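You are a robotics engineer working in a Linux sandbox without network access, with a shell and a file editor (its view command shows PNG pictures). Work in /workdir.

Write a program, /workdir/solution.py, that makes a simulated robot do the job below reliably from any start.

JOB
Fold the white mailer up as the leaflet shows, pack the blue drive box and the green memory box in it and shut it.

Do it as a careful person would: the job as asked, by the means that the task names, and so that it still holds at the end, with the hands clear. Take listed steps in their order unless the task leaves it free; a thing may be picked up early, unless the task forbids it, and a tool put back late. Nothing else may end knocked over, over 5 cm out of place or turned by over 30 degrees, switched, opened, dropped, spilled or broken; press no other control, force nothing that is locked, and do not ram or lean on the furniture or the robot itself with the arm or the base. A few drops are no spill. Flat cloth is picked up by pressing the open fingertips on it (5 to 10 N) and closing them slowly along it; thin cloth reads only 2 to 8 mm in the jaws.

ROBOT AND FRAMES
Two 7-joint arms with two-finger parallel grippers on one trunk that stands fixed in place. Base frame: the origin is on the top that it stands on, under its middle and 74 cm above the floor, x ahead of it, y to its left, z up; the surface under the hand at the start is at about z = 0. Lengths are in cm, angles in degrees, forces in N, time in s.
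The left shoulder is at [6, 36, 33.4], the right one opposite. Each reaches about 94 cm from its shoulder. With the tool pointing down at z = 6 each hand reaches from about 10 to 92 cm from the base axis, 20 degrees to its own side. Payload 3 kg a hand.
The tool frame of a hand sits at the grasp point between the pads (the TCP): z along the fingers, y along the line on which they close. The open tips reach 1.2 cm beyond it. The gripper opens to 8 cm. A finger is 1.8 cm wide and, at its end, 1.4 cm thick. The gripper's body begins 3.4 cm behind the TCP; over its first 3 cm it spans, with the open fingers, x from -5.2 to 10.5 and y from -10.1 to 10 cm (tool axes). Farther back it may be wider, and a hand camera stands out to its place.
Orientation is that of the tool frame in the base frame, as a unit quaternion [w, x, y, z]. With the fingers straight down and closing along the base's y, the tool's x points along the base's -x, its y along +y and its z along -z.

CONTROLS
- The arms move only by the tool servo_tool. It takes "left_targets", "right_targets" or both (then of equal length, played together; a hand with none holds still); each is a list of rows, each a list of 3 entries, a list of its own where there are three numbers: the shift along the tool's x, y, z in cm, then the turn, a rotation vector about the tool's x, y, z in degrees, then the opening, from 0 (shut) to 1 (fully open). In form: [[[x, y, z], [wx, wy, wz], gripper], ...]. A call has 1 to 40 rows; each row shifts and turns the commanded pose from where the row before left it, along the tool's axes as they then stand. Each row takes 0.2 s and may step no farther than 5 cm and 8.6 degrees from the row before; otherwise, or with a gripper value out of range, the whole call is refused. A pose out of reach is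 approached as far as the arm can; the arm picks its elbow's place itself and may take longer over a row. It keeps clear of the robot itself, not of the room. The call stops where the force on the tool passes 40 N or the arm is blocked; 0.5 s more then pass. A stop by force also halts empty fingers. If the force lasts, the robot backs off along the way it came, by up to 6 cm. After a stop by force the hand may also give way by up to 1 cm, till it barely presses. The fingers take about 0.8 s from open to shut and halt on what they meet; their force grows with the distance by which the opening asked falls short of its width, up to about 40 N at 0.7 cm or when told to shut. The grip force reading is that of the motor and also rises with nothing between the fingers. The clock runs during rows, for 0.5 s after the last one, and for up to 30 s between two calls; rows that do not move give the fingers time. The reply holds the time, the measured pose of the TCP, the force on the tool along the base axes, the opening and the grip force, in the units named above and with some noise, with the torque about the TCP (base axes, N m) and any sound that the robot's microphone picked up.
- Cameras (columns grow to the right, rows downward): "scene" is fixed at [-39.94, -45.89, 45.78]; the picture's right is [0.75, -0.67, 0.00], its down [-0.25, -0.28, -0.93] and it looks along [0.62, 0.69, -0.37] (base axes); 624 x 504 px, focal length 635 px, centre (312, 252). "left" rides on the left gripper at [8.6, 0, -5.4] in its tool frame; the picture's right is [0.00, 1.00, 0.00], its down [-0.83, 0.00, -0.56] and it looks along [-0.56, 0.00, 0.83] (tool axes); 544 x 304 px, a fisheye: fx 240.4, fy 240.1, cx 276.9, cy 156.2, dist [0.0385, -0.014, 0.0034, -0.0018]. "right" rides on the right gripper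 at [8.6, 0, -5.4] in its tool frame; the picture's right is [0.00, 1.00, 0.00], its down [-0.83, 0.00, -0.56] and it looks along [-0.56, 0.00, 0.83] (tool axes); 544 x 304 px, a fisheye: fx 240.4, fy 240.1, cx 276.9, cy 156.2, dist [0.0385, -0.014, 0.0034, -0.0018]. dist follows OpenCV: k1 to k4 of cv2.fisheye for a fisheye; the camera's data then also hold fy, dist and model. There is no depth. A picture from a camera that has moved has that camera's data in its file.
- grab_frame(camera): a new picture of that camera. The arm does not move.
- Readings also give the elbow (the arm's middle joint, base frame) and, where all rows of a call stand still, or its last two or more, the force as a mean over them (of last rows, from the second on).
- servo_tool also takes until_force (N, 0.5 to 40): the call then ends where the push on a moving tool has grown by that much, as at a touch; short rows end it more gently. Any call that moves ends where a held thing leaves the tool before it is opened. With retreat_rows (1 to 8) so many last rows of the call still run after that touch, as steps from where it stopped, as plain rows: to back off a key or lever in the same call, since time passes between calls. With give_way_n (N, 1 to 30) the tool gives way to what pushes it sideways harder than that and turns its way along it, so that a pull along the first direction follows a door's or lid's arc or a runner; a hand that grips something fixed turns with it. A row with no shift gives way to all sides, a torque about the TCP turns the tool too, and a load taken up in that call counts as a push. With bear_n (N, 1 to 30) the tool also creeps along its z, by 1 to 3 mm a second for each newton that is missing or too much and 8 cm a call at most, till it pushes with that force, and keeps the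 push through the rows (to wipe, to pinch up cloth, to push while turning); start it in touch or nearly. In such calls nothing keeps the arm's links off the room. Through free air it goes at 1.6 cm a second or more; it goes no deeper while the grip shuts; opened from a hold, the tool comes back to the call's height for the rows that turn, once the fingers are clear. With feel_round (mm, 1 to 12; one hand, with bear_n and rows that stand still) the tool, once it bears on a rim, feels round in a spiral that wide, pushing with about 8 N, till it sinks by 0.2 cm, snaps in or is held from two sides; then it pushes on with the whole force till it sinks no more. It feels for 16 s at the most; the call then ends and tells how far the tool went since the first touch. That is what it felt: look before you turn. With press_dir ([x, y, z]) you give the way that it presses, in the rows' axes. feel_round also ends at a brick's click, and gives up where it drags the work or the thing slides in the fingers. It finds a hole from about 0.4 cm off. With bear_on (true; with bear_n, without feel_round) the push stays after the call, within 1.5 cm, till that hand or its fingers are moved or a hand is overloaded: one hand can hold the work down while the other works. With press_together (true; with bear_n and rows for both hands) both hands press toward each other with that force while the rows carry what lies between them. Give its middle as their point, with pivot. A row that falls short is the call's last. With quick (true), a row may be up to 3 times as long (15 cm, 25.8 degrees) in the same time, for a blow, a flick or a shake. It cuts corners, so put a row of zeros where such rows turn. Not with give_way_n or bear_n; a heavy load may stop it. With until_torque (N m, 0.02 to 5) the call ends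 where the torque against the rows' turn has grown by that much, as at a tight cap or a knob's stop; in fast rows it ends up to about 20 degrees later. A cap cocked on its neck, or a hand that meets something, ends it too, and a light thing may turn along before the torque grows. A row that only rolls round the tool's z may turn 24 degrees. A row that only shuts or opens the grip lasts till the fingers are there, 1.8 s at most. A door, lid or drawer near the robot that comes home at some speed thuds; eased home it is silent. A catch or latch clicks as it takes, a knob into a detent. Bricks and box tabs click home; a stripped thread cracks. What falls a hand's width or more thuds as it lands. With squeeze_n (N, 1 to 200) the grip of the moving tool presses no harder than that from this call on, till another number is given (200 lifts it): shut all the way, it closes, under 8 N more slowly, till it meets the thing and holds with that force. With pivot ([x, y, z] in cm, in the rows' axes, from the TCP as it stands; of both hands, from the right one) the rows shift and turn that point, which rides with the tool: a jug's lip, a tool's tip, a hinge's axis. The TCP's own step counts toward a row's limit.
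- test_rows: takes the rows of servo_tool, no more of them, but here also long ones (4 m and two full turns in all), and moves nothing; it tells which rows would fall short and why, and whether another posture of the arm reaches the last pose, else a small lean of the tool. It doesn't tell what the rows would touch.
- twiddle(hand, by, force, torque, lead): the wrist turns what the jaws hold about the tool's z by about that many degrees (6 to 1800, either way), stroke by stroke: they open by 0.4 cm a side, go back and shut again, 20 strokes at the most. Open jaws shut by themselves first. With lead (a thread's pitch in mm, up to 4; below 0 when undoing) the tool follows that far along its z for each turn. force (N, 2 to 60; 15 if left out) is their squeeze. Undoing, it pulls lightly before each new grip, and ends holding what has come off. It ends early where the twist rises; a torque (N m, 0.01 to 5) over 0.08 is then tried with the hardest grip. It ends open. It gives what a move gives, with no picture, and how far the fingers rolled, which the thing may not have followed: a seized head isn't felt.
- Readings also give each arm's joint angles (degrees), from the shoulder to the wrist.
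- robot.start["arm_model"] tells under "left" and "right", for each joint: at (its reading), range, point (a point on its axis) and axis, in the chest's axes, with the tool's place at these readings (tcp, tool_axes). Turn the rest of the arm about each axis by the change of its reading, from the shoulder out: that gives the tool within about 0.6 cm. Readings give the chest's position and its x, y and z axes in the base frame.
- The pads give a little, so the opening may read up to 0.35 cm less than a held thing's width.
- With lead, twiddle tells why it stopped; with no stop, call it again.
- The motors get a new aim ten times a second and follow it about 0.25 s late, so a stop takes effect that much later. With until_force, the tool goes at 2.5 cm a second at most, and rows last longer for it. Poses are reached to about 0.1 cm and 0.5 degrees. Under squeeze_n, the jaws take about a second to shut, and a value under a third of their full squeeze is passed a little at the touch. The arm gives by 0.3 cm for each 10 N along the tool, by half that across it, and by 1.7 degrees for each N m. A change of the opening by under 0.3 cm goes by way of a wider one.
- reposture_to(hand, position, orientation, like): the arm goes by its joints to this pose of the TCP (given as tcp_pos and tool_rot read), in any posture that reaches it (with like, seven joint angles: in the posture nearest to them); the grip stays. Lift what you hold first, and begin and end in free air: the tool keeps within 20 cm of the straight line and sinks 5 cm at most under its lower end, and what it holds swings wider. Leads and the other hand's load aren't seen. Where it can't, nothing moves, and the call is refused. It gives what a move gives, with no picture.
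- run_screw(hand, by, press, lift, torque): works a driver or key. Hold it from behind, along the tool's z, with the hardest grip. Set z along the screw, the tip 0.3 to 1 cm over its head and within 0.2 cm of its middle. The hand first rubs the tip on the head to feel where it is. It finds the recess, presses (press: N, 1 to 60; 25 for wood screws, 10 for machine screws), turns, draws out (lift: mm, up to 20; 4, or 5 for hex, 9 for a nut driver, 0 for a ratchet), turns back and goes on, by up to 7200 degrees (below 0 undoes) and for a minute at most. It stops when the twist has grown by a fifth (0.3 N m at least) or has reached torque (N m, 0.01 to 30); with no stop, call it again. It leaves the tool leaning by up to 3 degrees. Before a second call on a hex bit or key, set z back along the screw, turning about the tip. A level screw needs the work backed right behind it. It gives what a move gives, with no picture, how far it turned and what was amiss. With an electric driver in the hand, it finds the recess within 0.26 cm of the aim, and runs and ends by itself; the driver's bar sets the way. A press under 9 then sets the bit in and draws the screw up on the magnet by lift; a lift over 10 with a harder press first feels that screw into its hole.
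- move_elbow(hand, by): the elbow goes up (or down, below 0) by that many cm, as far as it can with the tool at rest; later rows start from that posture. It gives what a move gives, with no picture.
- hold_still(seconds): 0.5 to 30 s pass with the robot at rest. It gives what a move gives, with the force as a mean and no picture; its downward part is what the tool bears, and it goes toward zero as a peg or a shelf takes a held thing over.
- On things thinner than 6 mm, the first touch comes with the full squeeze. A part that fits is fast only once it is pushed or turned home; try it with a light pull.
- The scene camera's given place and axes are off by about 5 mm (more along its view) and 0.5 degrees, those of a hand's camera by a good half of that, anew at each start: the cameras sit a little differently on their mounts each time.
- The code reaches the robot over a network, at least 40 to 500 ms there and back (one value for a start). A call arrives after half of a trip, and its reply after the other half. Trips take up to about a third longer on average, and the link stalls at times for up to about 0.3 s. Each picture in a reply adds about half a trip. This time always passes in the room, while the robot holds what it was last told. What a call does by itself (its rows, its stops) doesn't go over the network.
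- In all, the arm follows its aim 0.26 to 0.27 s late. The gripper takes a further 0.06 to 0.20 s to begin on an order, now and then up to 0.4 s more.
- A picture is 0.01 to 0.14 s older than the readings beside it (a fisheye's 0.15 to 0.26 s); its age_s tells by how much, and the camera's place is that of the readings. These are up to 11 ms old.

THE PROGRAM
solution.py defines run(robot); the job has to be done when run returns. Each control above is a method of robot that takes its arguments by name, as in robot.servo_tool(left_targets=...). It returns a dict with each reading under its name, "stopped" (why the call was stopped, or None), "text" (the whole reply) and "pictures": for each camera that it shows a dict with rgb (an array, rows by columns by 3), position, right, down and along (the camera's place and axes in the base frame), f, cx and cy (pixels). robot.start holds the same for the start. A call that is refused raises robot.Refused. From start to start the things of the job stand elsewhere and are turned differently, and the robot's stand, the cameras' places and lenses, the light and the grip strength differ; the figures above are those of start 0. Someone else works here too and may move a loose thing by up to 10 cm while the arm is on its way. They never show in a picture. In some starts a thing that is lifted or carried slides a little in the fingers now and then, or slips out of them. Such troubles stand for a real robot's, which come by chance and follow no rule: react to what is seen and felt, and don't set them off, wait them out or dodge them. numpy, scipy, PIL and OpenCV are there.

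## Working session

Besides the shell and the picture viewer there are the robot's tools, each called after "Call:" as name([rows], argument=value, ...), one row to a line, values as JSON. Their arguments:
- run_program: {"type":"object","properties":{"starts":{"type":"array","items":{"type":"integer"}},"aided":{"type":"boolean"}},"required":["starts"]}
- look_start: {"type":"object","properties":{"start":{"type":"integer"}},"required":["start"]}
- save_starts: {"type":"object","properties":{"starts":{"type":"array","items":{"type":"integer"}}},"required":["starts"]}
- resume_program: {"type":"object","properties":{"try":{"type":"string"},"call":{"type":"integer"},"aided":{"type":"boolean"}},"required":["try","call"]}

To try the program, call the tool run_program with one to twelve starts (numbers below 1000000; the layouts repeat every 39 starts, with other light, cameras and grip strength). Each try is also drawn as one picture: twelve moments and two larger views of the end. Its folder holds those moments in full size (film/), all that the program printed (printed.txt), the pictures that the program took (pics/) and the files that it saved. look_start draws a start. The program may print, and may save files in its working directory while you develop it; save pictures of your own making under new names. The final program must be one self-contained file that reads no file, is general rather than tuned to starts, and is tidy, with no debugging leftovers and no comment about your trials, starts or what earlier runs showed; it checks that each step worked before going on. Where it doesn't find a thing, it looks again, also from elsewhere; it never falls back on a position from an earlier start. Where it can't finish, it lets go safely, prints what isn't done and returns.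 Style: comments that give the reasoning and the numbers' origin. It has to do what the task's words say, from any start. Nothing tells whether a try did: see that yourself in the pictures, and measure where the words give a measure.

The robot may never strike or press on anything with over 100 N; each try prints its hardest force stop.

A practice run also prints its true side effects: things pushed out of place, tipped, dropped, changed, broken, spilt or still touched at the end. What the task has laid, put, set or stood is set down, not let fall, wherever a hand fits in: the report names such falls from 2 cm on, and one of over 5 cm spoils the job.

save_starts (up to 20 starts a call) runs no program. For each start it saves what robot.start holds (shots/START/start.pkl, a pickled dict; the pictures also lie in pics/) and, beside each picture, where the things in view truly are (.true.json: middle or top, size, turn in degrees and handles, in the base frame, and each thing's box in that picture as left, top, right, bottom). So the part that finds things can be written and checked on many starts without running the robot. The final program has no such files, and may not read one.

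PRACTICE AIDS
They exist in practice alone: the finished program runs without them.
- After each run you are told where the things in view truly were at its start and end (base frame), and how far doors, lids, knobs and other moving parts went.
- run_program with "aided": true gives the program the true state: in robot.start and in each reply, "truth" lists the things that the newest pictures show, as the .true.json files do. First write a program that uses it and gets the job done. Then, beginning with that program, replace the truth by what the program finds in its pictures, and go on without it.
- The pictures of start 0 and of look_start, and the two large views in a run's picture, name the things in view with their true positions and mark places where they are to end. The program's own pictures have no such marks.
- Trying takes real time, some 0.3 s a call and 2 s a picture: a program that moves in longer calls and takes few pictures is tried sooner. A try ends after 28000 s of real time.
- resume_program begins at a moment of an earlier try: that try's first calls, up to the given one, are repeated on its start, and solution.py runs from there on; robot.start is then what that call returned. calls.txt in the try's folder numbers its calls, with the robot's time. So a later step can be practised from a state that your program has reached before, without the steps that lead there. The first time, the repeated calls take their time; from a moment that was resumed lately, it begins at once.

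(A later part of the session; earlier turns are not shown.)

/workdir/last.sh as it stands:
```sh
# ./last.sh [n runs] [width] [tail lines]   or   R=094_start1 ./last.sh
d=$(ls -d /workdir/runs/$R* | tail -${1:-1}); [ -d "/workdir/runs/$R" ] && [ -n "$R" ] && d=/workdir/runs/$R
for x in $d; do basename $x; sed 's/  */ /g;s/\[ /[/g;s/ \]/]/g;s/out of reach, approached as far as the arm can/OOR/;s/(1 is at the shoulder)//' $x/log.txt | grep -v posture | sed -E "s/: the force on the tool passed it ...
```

```bash
cd /workdir && ls && wc -l src/*.py && R=131_start1074 ./last.sh 1 150 | tail -120
```

```text
__pycache__
arms.py
brief.sh
build.sh
cam.py
dev.py
devrt.py
dry.sh
ed.py
final.py
full_dev.py
good1.py
last.sh
lay.py
mk.sh
model.py
mont.py
pics
plan.py
pv.py
runs
s2.py
search.py
shots
solution.py
src
src_123
start0
t.py
t2.py
t3.py
t4.py
t5.py
t6.py
t7.py
view.py
vt.py
   110 src/a_head.py
    92 src/b_arm.py
    90 src/c_card.py
   188 src/d_plan.py
   152 src/e_rig.py
   340 src/f_see.py
   300 src/g_strokes.py
   252 src/h_bench.py
   313 src/i_move.py
   274 src/j_job.py
    14 src/k_run.py
  2125 total
131_start1074
17 found [25. 1. 67.] [28. -34. -100.] [19. 28. 122.]
17 <transfer green L1.3 tilt42 [19. 28. 122.] [32. 49. 90.]
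27 <transfer blue R2.7 tilt42 [28. -34. -100.] [32. -50. 90.]
 35>> stopped in row 11 (right hand): the held thing left the tool; the commanded pose is now the measured one
! 37 setting the blue box aside: the box is not in the jaws
54 <transfer blue R2.1 tilt15 [28. -43. 129.] [32. -50. 90.]
73 t142 L2.9 R2.8 R2.1 L2.8 see [29.4 3.1 89.4] | 
87 t184 L1.9 see [29.5 3.1 89.5] rbe84 | 
102 t226 R2.8 see [29.4 3.2 88.9] lbe83 | true [-0.3 -0.1 0.1] 
109 t242 L2.8 see [25.3 0.3 90.4] | 
122 t283 R2.3 see [25.1 0.3 90.] lfe85 | 
129 t302 L2.9 see [32.1 -2.7 109.9] | 
135 t324 L2.4 see [32. -2.5 110.3] B46 | 
140 t338 L2.9 see [21.9 -8.1 120.4] B44 | 
156 t382 L2.2 see [21.9 -8.1 120.5] rfe84 | 
166 t412 L2.0 see [21.8 -7.9 120.8] F46 | 
174 t429 L2.8 see [26.9 -9.6 110.6] | 
189 t471 L1.9 see [26.9 -9.7 110.8] ro26 | 
 201>> heard: click, click
212 t530 L1.6 l22:0.43 see [26.2 -9.4 108.2] F84 B84 ro90 rt90 ri90 | lbe76 lfe76
219 t545 L2.9 see [23.9 5. 108.2] | lbe76 lfe76
235 t587 R2.6 see [24. 4.9 108.5] lo23 | lbe76 lo6 lt6 lfe76
! 278 rolling a side over: the right hand met nothing where it should
288 t689 R2.4 r22:0.84 r24:0.97 r22:0.85 r24:1.20 r22:0.88 see [24.5 5.1 105.4] | F88 lbe72 lo6 lt6
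! again 288 rolling a side over
! 316 rolling a side over: the right hand met nothing where it should
326 t767 R2.4 r22:1.01 r24:0.67 r22:1.01 see [24.4 5.2 106.] | true [-0.3 -0.1 0.] lbe69 lo6 lt6
! again 326 rolling a side over
! 354 rolling a side over: the right hand met nothing where it should
364 t844 R2.4 r22:0.89 r24:0.68 r22:0.47 see [24.4 5.1 106.7] | lbe68 lo6 lt6
! again 364 rolling a side over
! 406 rolling a side over: the right hand met nothing where it should
416 t945 R2.4 r22:0.83 r24:0.94 r22:1.04 r24:1.20 r22:0.91 see [25.5 5.1 102.7] | F88 lbe65 lo6 lt6
! again 416 rolling a side over
! 447 rolling a side over: the right hand met nothing where it should
457 t1027 R2.4 r22:0.93 r24:0.79 r22:0.92 see [25.3 5.1 103.2] | lbe65 lo6 lt6
CRASH Unfinished('rolling a side over') [('fold_up', 184), ('side', 162), ('fold', 123), ('attempt', 72), ('attempt', 52)]
```

```bash
cd /workdir && cat src/g_strokes.py
```

```text
# ---------------------------------------------------------------- strokes
# All are given in the mailer's frame.  A crease that is held at an angle for some seconds
# springs back to about 0.65 of it less 8 degrees, so flaps are bent well past their place.

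TIP = 1.22              # from the TCP to the end of the fingers
PALM = 3.45             # from the TCP back to the hand's body
FINGER = (0.89, 1.34)   # half the width of a fingertip, and its thickness
DWELL = 20              # rows, 4 s


def attitude(side, swivel=0, lean=0, pitch=0):
    """Fingers down.  With no swivel the camera faces that side and the jaws close along y; with
    -90 it faces the front.  Lean tips the wrist to that side, pitch to the front."""
    return rx(pitch) @ ry(side * lean) @ rz(90 + side * (90 + swivel)) @ ry(180)


def tips(point, lead, rotation, opening, *manner, **named):
    """The waypoint with the fingertips at the point: their middle along the axes where lead is 0,
    and their outermost corner along those where it is 1 or -1."""
    extent = np.abs(rotation[:3, :2]) @ (FINGER[0], FINGER[1] + opening / 2)
    pose = shift(*(point - extent * lead)) @ rotation @ shift(0, 0, -TIP)
    return Way(pose, opening, *manner, **named)


def carried(way, motion, stride=1.5):
    return way._replace(pose=motion @ way.pose, stride=stride, force=0, grips=False)


def gripping(stroke):
    return stroke + [stroke[-1]._replace(grips=True)]


def bear_down(point, rotation, opening=0.4, force=21):
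    """Press on the card.  The rotation has to be askew, for tips that lie flat catch and jerk."""
    def at(height, *manner):
        return tips(point + vec(0, 0, height), (0, 0, -1), rotation, opening, *manner)

    return [at(4), at(0.6, 1), at(-force / 33, 0.15, force)]


def drag(point, rotation, move):
    """Shift the flat blank with a corner of a fingertip; it follows by about 85 per cent."""
    stroke = bear_down(point, rotation, force=10)
    motion = shift(*move / 0.85)
    return stroke + [carried(stroke[-1], motion, 0.6), carried(stroke[0], motion)]


def shove(points, rotation):
    """Push the flat blank by an edge, with a corner of the fingertips gliding on the table."""
    stroke = bear_down(points[0], rotation, force=5)
    glide = [carried(stroke[-1], shift(*point - points[0]), 0.4) for point in points[1:]]
    return stroke + glide + [carried(glide[-1], shift(0, 0, 4))]


def pry(side, crease, length, y, rotation, angle):
    """Raise a flap that lies flat: no finger gets under it, so it is pushed on its cut edge and
    taken up by friction, on an arc a little tighter than its own."""
    def at(out, height, *manner):
        return tips((side * (crease + out), y, height), (-side, 0, -1), rotation, 0, *manner)

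    stroke = [at(length + 0.8, 4), at(length + 0.6, 0.5, 1), at(length + 0.6, -0.18, 0.1, 6),
              at(length - 0.33, -0.18, 0.1, 15)]
    for a in np.linspace(0, angle, 7)[1:]:
        radius = length - 0.35 + a / 300
        stroke.append(at(radius * cos(a), radius * sin(a) - 0.25 * cos(a), 0.6))
    return stroke


def fold_ear(side, end, angle, pitch):
    """Bend an ear of the flat back (end 1) or front wall (-1) to 140, so that it stays at 82."""
    def at(out, height, lean=0):
        rotation = attitude(side, 0, lean, pitch)
        return tips((side * (8.5 + out), 7.7 * end, height), (-side, 0, -1), rotation, 0, 0.8)

    if angle < 16:
        stroke = pry(side, 8.5, 4.85, 7.7 * end, attitude(side, 0, -5, pitch), 58)
        stroke += [at(3.4, 4.5, -5), at(5, 3.1, -5)]
    else:
        stroke = [at(5.5, 6, -5)]
    # Now that the edge is off the table, the tip gets under it.
    stroke += [at(out, height, -2) for out, height in (
        (5.3, 1.5), (5.2, 0.4), (4.6, 0.4), (4, 1.3), (3.3, 2.1), (2, 2.9))]
    stroke += [at(3.8 * cos(a), 3.8 * sin(a)) for a in (90, 110, 130, 140)]
    return stroke + stroke[-1:] * DWELL + [at(-2, 4), at(1, 6)]


def ear_grip(side, end, angle, pitch, opening, rise=0, stride=0.8, swivel=-90):
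    """The jaws across an ear that stands on its wall, with the wall at this angle."""
    along, off = 2.3, 3.9  # the ear's outer corner, which stays highest as the wall rises
    y = end * (5.4 + along * cos(angle) - off * sin(angle))
    z = CARD / 2 + along * sin(angle) + off * cos(angle) + rise
    x = side * (8.9 if opening > 3 else 8.5)  # a free ear leans outward
    return Way(shift(x, y, z) @ attitude(side, swivel, 0, pitch) @ shift(0, 0, -0.3), opening, stride)


def take_ear(side, end, angle, pitch, swivel=-90):
    return gripping([ear_grip(side, end, angle, pitch, opening, rise, 1, swivel)
                     for opening, rise in ((4.8, 4), (4.8, 0), (2.4, 0), (0, 0), (0, 0))])


def fold_wall(side, end, angle, first, last):
    """Bend a wall to 93 by its ear, so that it stays at about 45.  The hand turns with it from
    the first to the last pitch; for the rest the ear swivels between the pads."""
    stroke = take_ear(side, end, angle, first)
    turned = min(angle + abs(last - first), 80)
    stroke += [ear_grip(side, end, angle + (turned - angle) * t, first + (last - first) * t, 0, -0.2 * t)
               for t in (0.2, 0.4, 0.6, 0.8, 1)]
    stroke += [ear_grip(side, end, a, last, 0, -0.35, 0.3) for a in ((turned + 93) / 2, 93)]
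    stroke += stroke[-1:] * DWELL
    # A wall that is let snap back loses some of its fold.
    stroke += [ear_grip(side, end, 92 - a, last - end * a, 0) for a in (10, 20, 30, 42)]
    return stroke + [ear_grip(side, end, 50, last - end * 42, 4, rise, 1.5) for rise in (0, 0, 0, 5)]


def take_front(x, rotation, angle):
    """The jaws across the upright front wall, 2 cm deep."""
    wall = shift(x, -5.4, 0) @ rx(90 - angle)
    return gripping([carried(tips((0, 0, z), (0, 0, 0), rotation, opening), wall)
                     for z, opening in ((8.5, 3.2), (4.1, 3.2), (4.1, 0), (4.1, 0))])


def take_side(side, pitch):
    """The jaws across a locked side, not so hard that they draw its tabs."""
    return [tips((8.5 * side, -1, z), (0, 0, 0), attitude(side, -90, 0, pitch), opening, 1.5, squeeze=14)
            for z, opening in [(8.5, 3.4), (3.8, 3.4)] + [(3.8, 0)] * 6]


def hold_front(side, angle):
    """Hold the mailer down by this end of its front wall, leaning out of the other hand's way."""
    hold = take_front(6.2 * side, attitude(side, 0, 17), angle)
    return hold + [carried(hold[-1], shift(0, 0, -0.3), 0.1)._replace(force=10)]


def carry(grip, motions):
    """Take the mailer along by a grip, and let go of it."""
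    return (grip + [carried(grip[-1], motion) for motion in motions]
            + [carried(grip[k], motions[-1]) for k in (1, 1, 1, 0)])


def hold_walls(side, back, front):
    """With the hand lying level, set one finger on each ear of this side and close the jaws:
    friction draws both walls upright, and the mailer is held down."""
    def finger(angle):
        """Where a finger's lower inner edge is.  It rests on the ear's corner, and from 58 degrees
        on with its outer edge on the bevel next to that."""
        along, off, inset = (3.95, 4.85, 0.25) if angle < 58.5 else (4.52, 3.92, FINGER[1])
        return 5.4 + along * cos(angle) - off * sin(angle) - inset, along * sin(angle) + off * cos(angle)

    def at(back, front, rise, front_lift, *manner):
        (y, z), (front_y, front_z) = finger(back), finger(front)
        opening = min(y + front_y, 8)
        pose = shift(7.9 * side, y, z + rise) @ attitude(side, 180, 78, atan2(z - front_z - front_lift, 8.5))
        return Way(pose @ shift(FINGER[0], -np.sign(pose[1, 1]) * opening / 2, -TIP), opening, *manner)

    # The ears' corners lie farther apart than the jaws open, so the back one is drawn in first.
    drawn = next(a for a in np.arange(back, 180, 0.5) if finger(a)[0] + finger(front)[0] <= 8)
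    stroke = [at(back, front, 2.7, 1.2), at(back, front, 0.5, 1.2, 0.6), at(back, front, -0.3, 1.2, 0.15, 12)]
    stroke += [at(a, front, -0.3, 1.2, 0.15) for a in np.linspace(back, drawn, 4)[1:]]
    stroke += [at(drawn, front, -0.3, 0, 0.15), at(drawn, front, -0.5, 0, 0.15, 20)]
    stroke += [at(*angles, -0.5, 0, 0.15) for angles in np.linspace((drawn, front), (88.5, 90), 17)[1:]]
    return stroke + [at(88.5, 90, -0.55, 0, 0.15, 20)]


def lift_side(side):
    """Raise a side's whole strip, straight; pushed lower down, it would bend at the wrong crease."""
    stroke = pry(side, 8.83, 12.1, -0.3, attitude(side, -90, -10, 3), 64)
    return stroke + stroke[-1:] * DWELL + [carried(stroke[-1], shift(x * side, 0, z))
                                           for x, z in ((3, -0.7), (6, -3), (8, 0))]


def roll_side(side, outer, top):
    """Stand a lifted side up, roll it over the ears and press its tabs into their slots.  `outer`
    and `top` are the angles that its first two creases have."""
    def at(x, z, opening, lean, *manner, **named):
        rotation = attitude(side, -90, lean)
        return tips((side * x, -0.3, z), (-side, 0, -1), rotation, opening, *manner, **named)

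    if top < 35:
        stroke = [at(22.5, 8, 0, -12), at(21.5, 2.6, 0, -12)]
        stroke += [at(9 + 12 * cos(a), 12 * sin(a) - 1.2, 0, max(0.3 * (a - 100), -12), 1)
                   for a in (19, 30, 40, 50, 60, 70, 80, 90)]
        # Over the ears' edges, 6 cm up; the jaws open so that the other finger comes down outside.
        stroke += [at(8.83 + 4.8 * cos(a), 6.15 + 4.8 * sin(a), (a - 90) / 17.6, 0, 0.7)
                   for a in (105, 120, 135, 150, 165, 178)]
        stroke += [at(3.9, 5, 5, 0, 0.5)]
    else:  # it has sprung back; the inner finger stays high till the outer one has stood it up
        crease, outer = shift(8.83 * side, 0, CARD / 2), max(outer, 45)
        stroke = [carried(at(3.9, z, opening, lean), crease @ ry(side * (90 - a)) @ inverse(crease), 0.7)
                  for z, opening, lean, a in [(11, 5, 0, outer),
                                              *np.linspace((5, 5, 0, outer), (4.8, 4.2, 22, 90), 5)]]
        stroke += [at(3.7, 5, 4.2, 0, 0.5)]
    stroke += [at(3.7, 4, 4.2, 0, 0.5), at(3.7, 2.3, 4.2, 0, 0.5)]
    # A hard pinch, rising, scrapes the tabs over the bottom.  A light one then keeps them over
    # their slots while the palm presses them in, and with none they go fully home.
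    lock = [at(5.1, 2.3, 2.5, 0)] * 3 + [at(6.8, 2.3, 0, 0)] + [at(7.16, 2.4, 0, 0, 0.2)] * 6
    lock = [way._replace(squeeze=200) for way in lock]
    lock += [at(6.56, 2.3, 1.2, 0)] * 2 + [at(7.16, 2.3, 0, 0, squeeze=10)] * 7
    lock += [at(7.16, 1.4, 0, 0, 0.15, 22, squeeze=10)]
    lock += [at(6.56, 1.4, 1.2, 0)] * 3 + [at(6.56, 1.3, 1.2, 0, 0.15, 24)]
    # Walls that are held past upright wedge the strip, so the last tries are made without the hold.
    again = lock + [at(6.56, 2.3, 1.2, 0, alone=True)] + lock * 3
    stroke += lock + [way._replace(spare=True) for way in again]
    return stroke + [at(5.66, z, 3, 0, 1.5) for z in (2.3, 2.3, 2.3, 8.5)]


def hold_side(side):
    """Hold the mailer down by the top of a locked side; a level hand is out of the lid's way."""
    return bear_down(vec(8.28 * side, 0, 6.2), attitude(side, 180, 82), 7.2, 19)


def fold_wing(side, lean):
    """Bend a wing of the upright lid to 150, so that it stays square.  One finger of the open hand
    pushes it: it begins low and far out and rubs toward the crease, else the lid would bend
    instead.  Half way the hand swivels, so that its body passes in front of the tuck flap."""
    def at(x, y, swivel=0, pitch=15, z=10.5, stride=0.6):
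        pose = shift(side * x, y, z) @ attitude(side, swivel - 90, lean, pitch)
        return Way(pose @ shift(0, np.sign(side * pose[0, 1]) * (4 + FINGER[1] / 2), -TIP), 8, stride)

    stroke = [at(15.2, 8.6, 0, -4, 11.8), at(12.7, 8.7, 0, -4, stride=1), at(12.7, 7.2, 0, -4),
              at(12.3, 5.3, 15, -2), at(11.7, 4.1, 38, 4), at(10.9, 3.5, 45, 9), at(9.5, 3, 45),
              at(8.4, 2.9, 32), at(7.4, 3, 14), at(6.2, 3.3), at(5, 4.35)]
    stroke += stroke[-1:] * DWELL
    return stroke + [at(6.1, 3.1), at(7.8, 2), at(10, 2), at(12, 0.7, z=13.8, stride=2)]


def fold_tuck(side, lean, lid):
    """Pinch the tuck flap from above and turn it about its crease; `lid` is the lid's pose."""
    def at(angle, off, opening, stride=1):
        crease = lid @ shift(2 * side, 21.75, CARD / 2) @ rx(angle - 90)
        return carried(tips((0, 0, off), (0, 0, 0), attitude(side, 0, lean), opening), crease, stride)

    stroke = gripping([at(0, 8, 5), at(0, 2.4, 5), at(0, 2.4, 0), at(0, 2.4, 0)])
    stroke += [at(angle, 2.4, 0) for angle in range(10, 51, 10)]
    stroke += stroke[-1:] * DWELL + [at(angle, 2.4, 0) for angle in (38, 26)]
    return stroke + [at(26, 2.4, 5)] * 3 + [at(26, 8, 5)]


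def square_tuck(side, lean, tuck):
    """Bend the tuck flap to 100 by the palm on its edge; `tuck` is its pose."""
    def palm(y, z, stride):
        pose = shift(2 * side, y + 1, z + 0.27 + 1.7 * sin(lean)) @ attitude(side, 0, lean, 15)
        return Way(pose @ shift(0, 0, PALM), 8, stride)

    _, y, z = apply(tuck, (0, 26.95, CARD / 2))
    stroke = [palm(y, z + 7, 2), palm(y, z + 0.5, 1), palm(y, z - 0.5, 0.2), palm(1.4, 15.9, 0.3)]
    return stroke + stroke[-1:] * DWELL + [palm(1.6, 19, 0.4)]


def shut_lid(side, lean):
    """One finger bears on the lid and the other draws the tuck flap in, like thumb and forefinger.
    The flap keeps some of its spring, so that its rub on the front wall holds the lid down."""
    def at(slope, along, opening, stride=0.5):
        """The back finger's edge on the lid, this far from its crease."""
        point = 2 * side, 5.8 - along * cos(slope), 6.15 + along * sin(slope)
        way = tips(point, (0, 0, -1), attitude(side, 0, lean, 1), opening)
        return carried(way, shift(0, -opening / 2, -0.13), stride)

    stroke = [at(100, 14, 8, 1)] + [at(slope, 9, 8, 1) for slope in range(100, 39, -10)] + [at(32, 9.2, 8)]
    stroke += [at(32, 9.2, 6.1)] * 2 + [at(33, 4.8, 6.1, 0.4), at(28, 4.5, 6.1, 0.2), at(18, 4.5, 6.1, 0.2)]
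    stroke += [at(12, 7, 6.1, 0.4), at(3, 8.5, 6.1, 0.4), at(-0.5, 8.5, 6.1, 0.2)]
    return stroke + stroke[-1:] * DWELL + [at(10, 8.5, 6.1, 0.2), at(45, 12, 6.1, 1)]


def pick(along, rotation):
    """Take a box across its width; in the box's own frame."""
    return [tips((along, 0, z), (0, 0, -1), rotation, opening, stride) for z, opening, stride in (
        (8, 8, 2.5), (2.5, 8, 2.5), (0.5, 8, 0.5), (0.5, 0, 1), (0.5, 0, 1), (4, 0, 1))]


def put(grip, width, height, away=(0, 0, 1)):
    """Set down a box held by this grip, coming from `away`; in the frame where it is to lie."""
    def at(distance, opening, stride):
        return Way(shift(*vec(*away) * distance) @ grip, opening, stride)

    return [at(height, 0, 1), at(1.2, 0, 1), at(0.1, 0, 0.3),
            *[at(0.1, width + 0.7, 1)] * 4, at(8, width + 0.7, 1.5)]


def pack(colour):
    """Ways to put a box into the mailer.  The hand's body is twice as wide as the mailer is deep,
    so only the short green box can be laid on the bottom, from front to back.  The blue one
    goes across it, with the hand pitched to pass between the lid and the front wall."""
    if colour == "green":
        grips = [tips((0, 0.3, z), (0, 0, 0), attitude(1, -90, 0, pitch), 0)
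                 for pitch, z in ((8, 1.95), (16, 2.3))]
    else:
        grips = [tips((0, 0.5, 4.15), (0, 0, 0), attitude(side, swivel, 0, 26), 0)
                 for swivel in (-24, 156) for side in (1, -1)]
    return [put(grip.pose, BOX_SIZE[colour][1], 8, (0, -0.2, 1)) for grip in grips]


def centre_box(colour, x, y):
    """Drag a box in the mailer away from the front and side walls, where the lid's flaps go down.
    The hand stays 2.4 cm off the middle, so that the low end of its body dips in beside the far side."""
    side, off = np.copysign(1, x), np.clip(abs(x) + 1.5, 2.4, 5.2)
    top = vec(side * off, np.clip(y, -1.5, 0), 1.9 if colour == "green" else 3.5)
    stroke = drag(top, attitude(side, -90, -7, 7), vec(0.85 * side * (2.4 - off), 1.3, 0))
    over_rim = shift(0, -1, 4)
    return [carried(stroke[0], over_rim), *stroke, carried(stroke[-1], over_rim)]
```

```bash
cd /workdir && cat src/e_rig.py src/j_job.py
```

```text
# ---------------------------------------------------------------- driving the robot

class Mishap(Exception):
    """A move was stopped, or did not feel as it should; the step is tried again."""


class Way(NamedTuple):
    """A waypoint.  A stroke is a list of them that begins in free air."""
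    pose: np.ndarray
    opening: float
    stride: float = 2.5  # cm a row on the way there, which sets the speed
    force: float = 0     # push by which the waypoint is felt for, along the way there
    squeeze: float = 24  # a much harder grip on thin card sets off the 40 N stop
    grips: bool = False  # whether the jaws have to hold something by now
    spare: bool = False  # left out once two tabs have clicked home
    alone: bool = False  # whether the other hand ends its hold here


class Rig:
    """The robot's controls in terms of base-frame poses."""

    def __init__(self, robot):
        self.robot, self.reading = robot, robot.start
        self.aim = {hand: Way(self.pose(hand), min(self.width(hand), 8)) for hand in HANDS}
        self.clicks = self.full_squeeze = 0

    def pose(self, hand):
        pose = shift(*self.reading[hand + "_tcp_pos"])
        pose[:3, :3] = Rotation.from_quat(np.roll(self.reading[hand + "_tool_rot"], -1)).as_matrix()
        return pose

    def joints(self, hand):
        return vec(*self.reading[hand + "_joint angles"])

    def force(self, hand):
        return vec(*self.reading[hand + "_contact_force"])

    def width(self, hand):
        return max(self.reading[hand + "_grip_width"], 0)

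    def balls(self, hand):
        return whole_arm(hand, self.joints(hand), self.width(hand))[0]

    def call(self, control, **arguments):
        try:
            self.reading = getattr(self.robot, control)(**arguments)
        except self.robot.Refused as refusal:
            raise Mishap(str(refusal)) from None
        self.clicks += self.reading["text"].count("click")
        self.full_squeeze = max(self.full_squeeze, *(self.reading[h + "_grip_force"] for h in HANDS))

    def take_aim(self, *hands):
        for hand in hands:
            self.aim[hand] = self.aim[hand]._replace(pose=self.pose(hand))

    def steps(self, hand, ways):
        """The ways cut up into rows, each of which may turn by 8.6 degrees at most."""
        steps = [self.aim[hand]]
        for way in ways:
            poses = line(steps[-1].pose, way.pose, way.stride + 1e-6, min(8, 2 + 4 * way.stride))
            steps += [way._replace(pose=pose) for pose in poses]
        return steps[1:]

    def play(self, hand, ways):
        steps, jerks = self.steps(hand, ways), []
        while steps:
            part = list(takewhile(lambda way: way.squeeze == steps[0].squeeze, steps[:40]))
            rows = [[*np.array(step_between(a.pose, b.pose)).tolist(), float(b.opening) / 8]
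                    for a, b in zip([self.aim[hand]] + part, part)]
            # A limit slows the jaws, and lessens their force only if it is under 3/4 of the full one.
            squeeze = part[0].squeeze if part[0].squeeze < 0.75 * self.full_squeeze else 200
            self.call("servo_tool", squeeze_n=squeeze, **{hand + "_targets": rows})
            text, other_aim = self.reading["text"], self.aim[OTHER[hand]]
            stop = re.search(r"stopped in row (\d+)", text)
            part = part[:max(int(stop[1]), 1)] if stop else part
            self.aim[hand], steps = part[-1], steps[len(part):]
            if self.reading["stopped"]:
                self.take_aim(*HANDS)  # a stop makes both hands aim at where they are
                # Card that slips jerks the hand just to its limit, while a collision passes it,
                # and card that gives way in the jaws counts as having left them.  After those the
                # move goes on, unless it is stuck; a real loss shows in the opening.
                jerks.append(self.pose(hand)[:3, 3])
                is_stuck = np.sum(norm(jerks - jerks[-1]) < 1) > 2
                if is_stuck or not re.search("limit at 4[0-2] N|left the tool", text):
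                    raise Mishap(self.reading["stopped"])
                self.play(OTHER[hand], [other_aim._replace(stride=0.2)])
            elif "out of reach" in text:
                self.take_aim(hand)
                if norm(step_between(self.pose(hand), part[-1].pose)[0]) > 1.5:
                    raise Mishap("a pose was out of reach")
            steps = self.steps(hand, steps)

    def nudge(self, hand, move, stride=1):
        aim = self.aim[hand]
        self.play(hand, [aim._replace(pose=shift(*move) @ aim.pose, stride=stride)])

    def feel(self, hand, direction, force):
        """Go on or back till the hand pushes with this force, and tell by how much."""
        start, gone, pushes = self.aim[hand].pose, 0, []
        for _ in range(8):
            pushes.append(-self.force(hand) @ direction)
            missing = force - pushes[-1]
            if -5 < missing < 1.5 + 0.1 * force or gone > 0.8:
                break
            # The arm gives by 0.3 cm for 10 N, but it sticks and slips; so once it has pushed
            # too hard, it goes by half steps.
            step = missing / (33 if max(pushes) < force else 66)
            self.nudge(hand, direction * min(step, 0.4), 0.1)
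            gone = (self.aim[hand].pose - start)[:3, 3] @ direction
        if max(pushes) < 0.4 * force:
            raise Mishap("the %s hand met nothing where it should" % hand)
        return direction * gone

    def perform(self, hand, frame, stroke, end_hold=None):
        """Play a stroke that is given in this frame.  What is felt shifts the rest of it."""
        # The first opening gets a row of its own, which lasts till the fingers are there.
        ways = [Way(frame @ stroke[0].pose, self.aim[hand].opening, squeeze=stroke[0].squeeze)]
        felt, clicks = vec(0, 0, 0), self.clicks
        for before, way in zip(stroke[:1] + stroke, stroke):
            if way.spare and self.clicks >= clicks + 2:
                continue
            felt *= not way.spare
            ways.append(way._replace(pose=shift(*felt) @ frame @ way.pose))
            if way.force or way.grips or way.alone:
                self.play(hand, ways)
                ways = []
            if way.alone:
                end_hold()
            if way.force:
                felt += self.feel(hand, unit((frame @ (way.pose - before.pose))[:3, 3]), way.force)
            if way.grips and self.width(hand) < 0.1:
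                raise Mishap("the %s hand closed on nothing" % hand)
        self.play(hand, ways)

    def reposture(self, hand, joints):
        """Move the joints straight to this posture, unless that is refused."""
        pose = chain(hand, joints)[0][0]
        turned = np.roll(Rotation.from_matrix(pose[:3, :3]).as_quat(), 1)
        try:
            self.call("reposture_to", hand=hand, position=pose[:3, 3].tolist(),
                      orientation=turned.tolist(), like=joints.tolist())
        except Mishap:
            return False
        self.take_aim(hand)
        if self.reading["stopped"]:
            raise Mishap(self.reading["stopped"])
        return True

    def picture(self, camera):
        return self.robot.grab_frame(camera=camera)["pictures"][camera]


# ---------------------------------------------------------------- the job

class Task(NamedTuple):
    """One way of making a fold."""
    side: int  # of the mailer, from which the working hand comes; 0 for either
    stroke: list
    hold: list = None


def spots(xs, ys, yaws):
    return [vec(*spot) for spot in product(xs, ys, yaws)]


# Both arms have to reach the mailer, and raised card has to clear the post, the arms' feet and
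# the leaflet.  That leaves these spots (x, y, yaw), among which each step picks with the model.
LID_AWAY = spots((8, 6), (0,), (-90,))
LID_ASIDE = spots((13, 11), (-7, -4), (-135,))
LID_NEAR = (spots((32, 30, 27), (-3, -10), (110, 100)) + spots((25,), (-10,), (110,))
            + spots((22, 21, 19), (-8, -6), (120, 130)))
FLAT_NEAR = LID_NEAR + spots((25, 22), (0, -4), (90, 105))
WALLS_UP = spots((21, 24, 27), (5, 8), (108, 95))
AHEAD = spots((21, 26), (0,), (65, 90, 115))
FOR_WING = {side: spots((21, 24), (-15 * side,), (90 - 30 * side, 90 - 15 * side))
            + spots((28,), (-10 * side,), (90 - 30 * side,)) for side in (1, -1)}
FOR_LID = [vec(x, y * side, 90 + yaw * side) for side in (1, -1) for x, y, yaw in (
    (24, -10, 15), (24, -5, 15), (20, -10, 30), (20, -5, 30), (20, 0, 20), (24, 0, 0))]


class Job(Mover):
    """The steps."""

    def __init__(self, rig):
        super().__init__(rig)
        self.zone = np.zeros(GRID.shape[:2], bool)  # the cells that the mailer needs

    def attempt(self, what, step, is_done, look, tries=5):
        """Repeat a step till it is done.  After a mishap the hands let go and look again."""
        upset = False
        for tries_left in range(tries, -1, -1):
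            try:
                if upset:
                    self.back_off()
                    look()
                upset = False
                if is_done():
                    return
                if tries_left:
                    step()
            except Mishap as mishap:
                print("%s: %s" % (what, mishap))
                upset = True
        raise Unfinished(what)

    def clear_zone(self, zone):
        for colour in sorted(self.boxes, key=lambda colour: self.boxes[colour].frame[0, 3]):
            self.attempt("setting the %s box aside" % colour,
                         lambda: self.set_aside(colour, zone | self.zone),
                         lambda: not np.any(zone & footprint(self.boxes[colour].points(), 0)),
                         lambda: self.search_box(colour), tries=8)

    def carry_out_clear(self, plan, frames):
        """Carry out a plan that takes the mailer through these frames, with no box in its way."""
        points = [self.mailer.at(frame).points() for frame in frames]
        for way in (plan.stroke or []) + (plan.hold or []):
            balls = hand_balls((plan.frame @ way.pose)[None], way.opening)[0]
            points.append(balls[balls[:, 2] - balls[:, 3] < 2, :3])
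        self.clear_zone(footprint(np.concatenate(points), 2))
        self.carry_out(plan)

    def plan_fold(self, frame, tasks, folds):
        """The best plan for the tasks with the mailer in this frame; `folds` are the angles that
        its creases go through."""
        states = [self.mailer.at(frame).folded(angles) for angles in ({}, *folds)]
        round_mailer = min(map(self.room_for, states)) + 0.5
        plans = []
        for task, hand in product(tasks, HANDS):
            pressed = [way.pose[:3, 3] for way in task.stroke + (task.hold or []) if way.force]
            room = min(round_mailer, self.table_round(frame, [(0, 0, 0)] + pressed))
            if room > 0.2 and SIDE[hand] * task.side * frame[1, 0] >= 0:
                plan = self.plan(frame, hand, task.stroke, task.hold, states)
                plans.append(plan._replace(rating=min(plan.rating, room)))
        return best_of(plans)

    def make_room(self, rate, choice_of_spots):
        """Bring the mailer to where the arms have room; rate(frame) tells how much they have."""
        def distance(spot):
            return norm(way_to(self.mailer.frame, spot) / (1, 1, 4))

        def move():
            plan, frames = self.plan_move(spot)
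            self.carry_out_clear(plan, frames)
            self.mailer = self.mailer.at(frames[-1])
            self.look()

        def is_there():
            return distance(spot) < 0.6 or rate(self.mailer.frame) > min(rating - 0.6, 1.5)

        # With its lid down, there is nothing to carry it by.
        if self.mailer.angles["lid"] < 25 and rate(self.mailer.frame) < 1.5:
            rating, spot = best_of((rate(on_table(*spot)), spot)
                                   for spot in sorted(choice_of_spots, key=distance))[:2]
            if rating < 0:
                raise Mishap("there is no room for it anywhere")
            self.attempt("moving the mailer", move, is_there, self.look, tries=10)

    def fold(self, what, tasks, folds, choice_of_spots, is_done, failures=()):
        """Repeat a fold till is_done(angles) holds for the angles that are seen.  tasks(angles)
        gives ways to make it, the last of `folds` is what should stay of it, and `failures` are
        states so unlike that one that they have to be looked for on their own."""
        def plan_at(frame):
            return self.plan_fold(frame, tasks(self.mailer.angles), folds)

        def step():
            self.make_room(lambda frame: plan_at(frame).rating, choice_of_spots)
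            self.carry_out_clear(plan_at(self.mailer.frame), [self.mailer.frame])
            self.mailer = self.mailer.folded(folds[-1])
            look()

        def look():
            unsure = folds[-1] if len(folds[-1]) < 3 else ()  # more creases would hide each other
            self.look([folds[-1], *failures] if failures else [{}], unsure)

        self.attempt(what, step, lambda: is_done(self.mailer.angles), look)

    def ear(self, wall, side, pitches, choice_of_spots):
        name, end = (wall + " ear", side), 1 if wall == "back" else -1

        def tasks(angles):
            point = vec(-6 * side, 7.7 * end, CARD)
            return [Task(side, fold_ear(side, end, angles[name], pitch),
                         bear_down(point, attitude(-side, 0, 6, pitch))) for pitch in pitches]

        self.fold("folding a %s ear" % wall, tasks, [{name: 82}], choice_of_spots,
                  lambda angles: angles[name] > 70)

    def wall(self, name, side, pitches, choice_of_spots):
        def tasks(angles):
            return [Task(0, fold_wall(side, 1 if name == "back" else -1, angles[name], *pitches))]

        self.fold("folding the %s wall" % name, tasks, [{name: a} for a in (6, 20, 93, 45)],
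                  choice_of_spots, lambda angles: angles[name] > 36)

    def side(self, side):
        outer, top, inner = strip = [(name, side) for name in ("outer", "top", "inner")]
        walls = {"back": 83.8, "front": 83.8}  # they spring out till their ears jam in the side
        choice_of_spots = LID_NEAR if side == 1 else WALLS_UP
        clicks = self.rig.clicks

        def lifts(angles):
            hold = bear_down(vec(-16.5, 0, CARD), attitude(-1, 0, 8, 8))
            return [Task(side, lift_side(side), hold if side == 1 else hold_front(1, angles["front"]))]

        def rolls(angles):
            hold = hold_walls(-1, angles["back"], angles["front"])
            return [Task(side, roll_side(side, angles[outer], angles[top]),
                         hold if side == 1 else hold_front(1, angles["front"]))]

        self.fold("lifting a side", lifts, [{outer: 64}, {outer: 27}], choice_of_spots,
                  lambda angles: angles[outer] > 11)
        lifted = self.mailer.angles
        sprung_back = lifted | dict(zip(strip, (52, 48, 52)))
        self.fold("rolling a side over", rolls, [walls, dict.fromkeys(strip, 90) | walls], choice_of_spots,
                  lambda angles: angles[outer] > 75 and self.rig.clicks >= clicks + 2, [lifted, sprung_back])

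    def fold_up(self):
        lid_away = self.mailer.frame[0, 1] > 0
        way = [LID_AWAY[0], LID_ASIDE[0]] if lid_away else [LID_NEAR[0]]
        frames = frames_along(self.mailer.frame, way + [(22, -8, 120), (26, -10, 105), WALLS_UP[0]])
        self.zone = footprint(np.concatenate([self.mailer.at(frame).points() for frame in frames]), 2)
        # A box near a shoulder takes a tilted hand, for which there is room while the card is flat.
        self.clear_zone(self.zone | footprint(COLUMN_BALLS, 20))
        for side in (1, -1):
            self.ear("back", side, *(((-18, -10), LID_AWAY) if lid_away else ((14,), FLAT_NEAR)))
        # The hand that bends the back wall sweeps over the right front ear, so that ear waits.
        if lid_away:  # only with its lid raised is the blank short enough to be turned round
            self.wall("back", -1, (-45, 12), LID_ASIDE)
            self.ear("front", -1, (-3, -12), LID_NEAR)
        else:  # while the lid can slide under the post, the front ear is sure to be over the table
            self.ear("front", -1, (-3, -12), FLAT_NEAR)
            self.wall("back", 1, (-25, 35), LID_NEAR)
        self.ear("front", 1, (-3, -12), LID_NEAR)
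        self.wall("front", 1, (45, -12), LID_NEAR)
        for side in (1, -1):
            self.side(side)

    def pack(self, colour):
        def plans(frame):
            mailer = self.mailer.at(frame)
            for taking in self.pick_plans(self.boxes[colour].frame, self.bystanders(colour, mailer), (0,)):
                for stroke in pack(colour):
                    putting = self.plan(frame, taking.hand, stroke, None, [mailer])
                    if putting.rating > 1 and self.room_for(mailer) > 1:
                        yield from islice(self.transfer_plans(colour, taking, putting, mailer), 14)

        def rate(frame):
            return best_of(plans(frame), 1.5).rating

        def step():
            if self.is_on_edge(colour):
                return self.draw_out(colour)
            mailer, plan = self.mailer, best_of(plans(self.mailer.frame), 1.5)
            if plan.rating > 0.8:
                self.transfer(colour, plan)
                return look(was_laid=True)
            if any(rate(on_table(*spot)) > 1.5 for spot in AHEAD):
                self.make_room(rate, AHEAD)
            if self.mailer is mailer:  # no other spot for it helps, so the box has to move
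                points = mailer.points(), self.boxes[colour].points()
                self.set_aside(colour, footprint(points[0], 6) | footprint(points[1], 2))

        def look(was_laid=False):
            views = self.look(skipped_box=colour)
            seen = [point for view in views for point in print_inside(view, self.mailer, colour)]
            if colour in self.boxes and not seen:
                self.search_box(colour)
            elif self.boxes.pop(colour, None) and not was_laid:  # it has slipped and fallen in
                stroke = centre_box(colour, *np.mean(seen, 0)[:2])
                self.carry_out(best_of(self.plan(self.mailer.frame, hand, stroke) for hand in HANDS))
                self.look()

        self.attempt("packing the %s box" % colour, step, lambda: colour not in self.boxes, look, tries=10)

    def wing(self, side):
        def tasks(angles):
            hold = take_front(-3.4 * side, attitude(-side, 0, 3), angles["front"])
            return [Task(side, fold_wing(side, lean), hold) for lean in (17, 12)]

        name = "wing", side
        self.fold("folding a wing", tasks, [{name: 90}], FOR_WING[side], lambda angles: angles[name] > 80)

    def tuck(self):
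        def tasks(angles):
            lid = self.mailer.at(np.eye(4)).poses["lid"]
            return [Task(side, fold_tuck(side, lean, lid), hold_side(-side))
                    for lean in (3, 12) for side in (1, -1)]

        self.fold("folding the tuck flap", tasks, [{"tuck": 25}], FOR_LID,
                  lambda angles: angles["tuck"] > 15)

    def shut(self):
        def tasks(angles):
            tuck = self.mailer.at(np.eye(4)).poses["tuck"]
            is_open = angles["lid"] < 20 and angles["tuck"] < 50
            return [Task(side, square_tuck(side, lean, tuck) * int(is_open) + shut_lid(side, lean),
                         hold_side(-side)) for lean in (3, 12) for side in (1, -1)]

        def is_shut(angles):
            return angles["back"] + angles["lid"] > 176 and angles["tuck"] > 60 and not self.in_stroke

        failures = [self.mailer.angles] + [{"back": 89, "lid": angle, "tuck": 60} for angle in (5, 30, 55)]
        folds = [{"lid": 50}, {"lid": 96, "tuck": 84}]
        self.fold("shutting the lid", tasks, folds, FOR_LID, is_shut, failures)

    def find_things(self):
        for hand in HANDS:
            self.rig.nudge(hand, (0, 0, 10), 4)
        self.attempt("finding the things", self.get_acquainted, lambda: self.free is not None, lambda: None)

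    def pack_both(self):
        for colour in ("green", "blue"):
            self.pack(colour)

    def close_up(self):
        for side in (-1, 1):
            self.wing(side)
        self.tuck()
        self.shut()

    def stand_back(self):
        self.back_off()
        for hand in HANDS:
            self.retire(hand)
```

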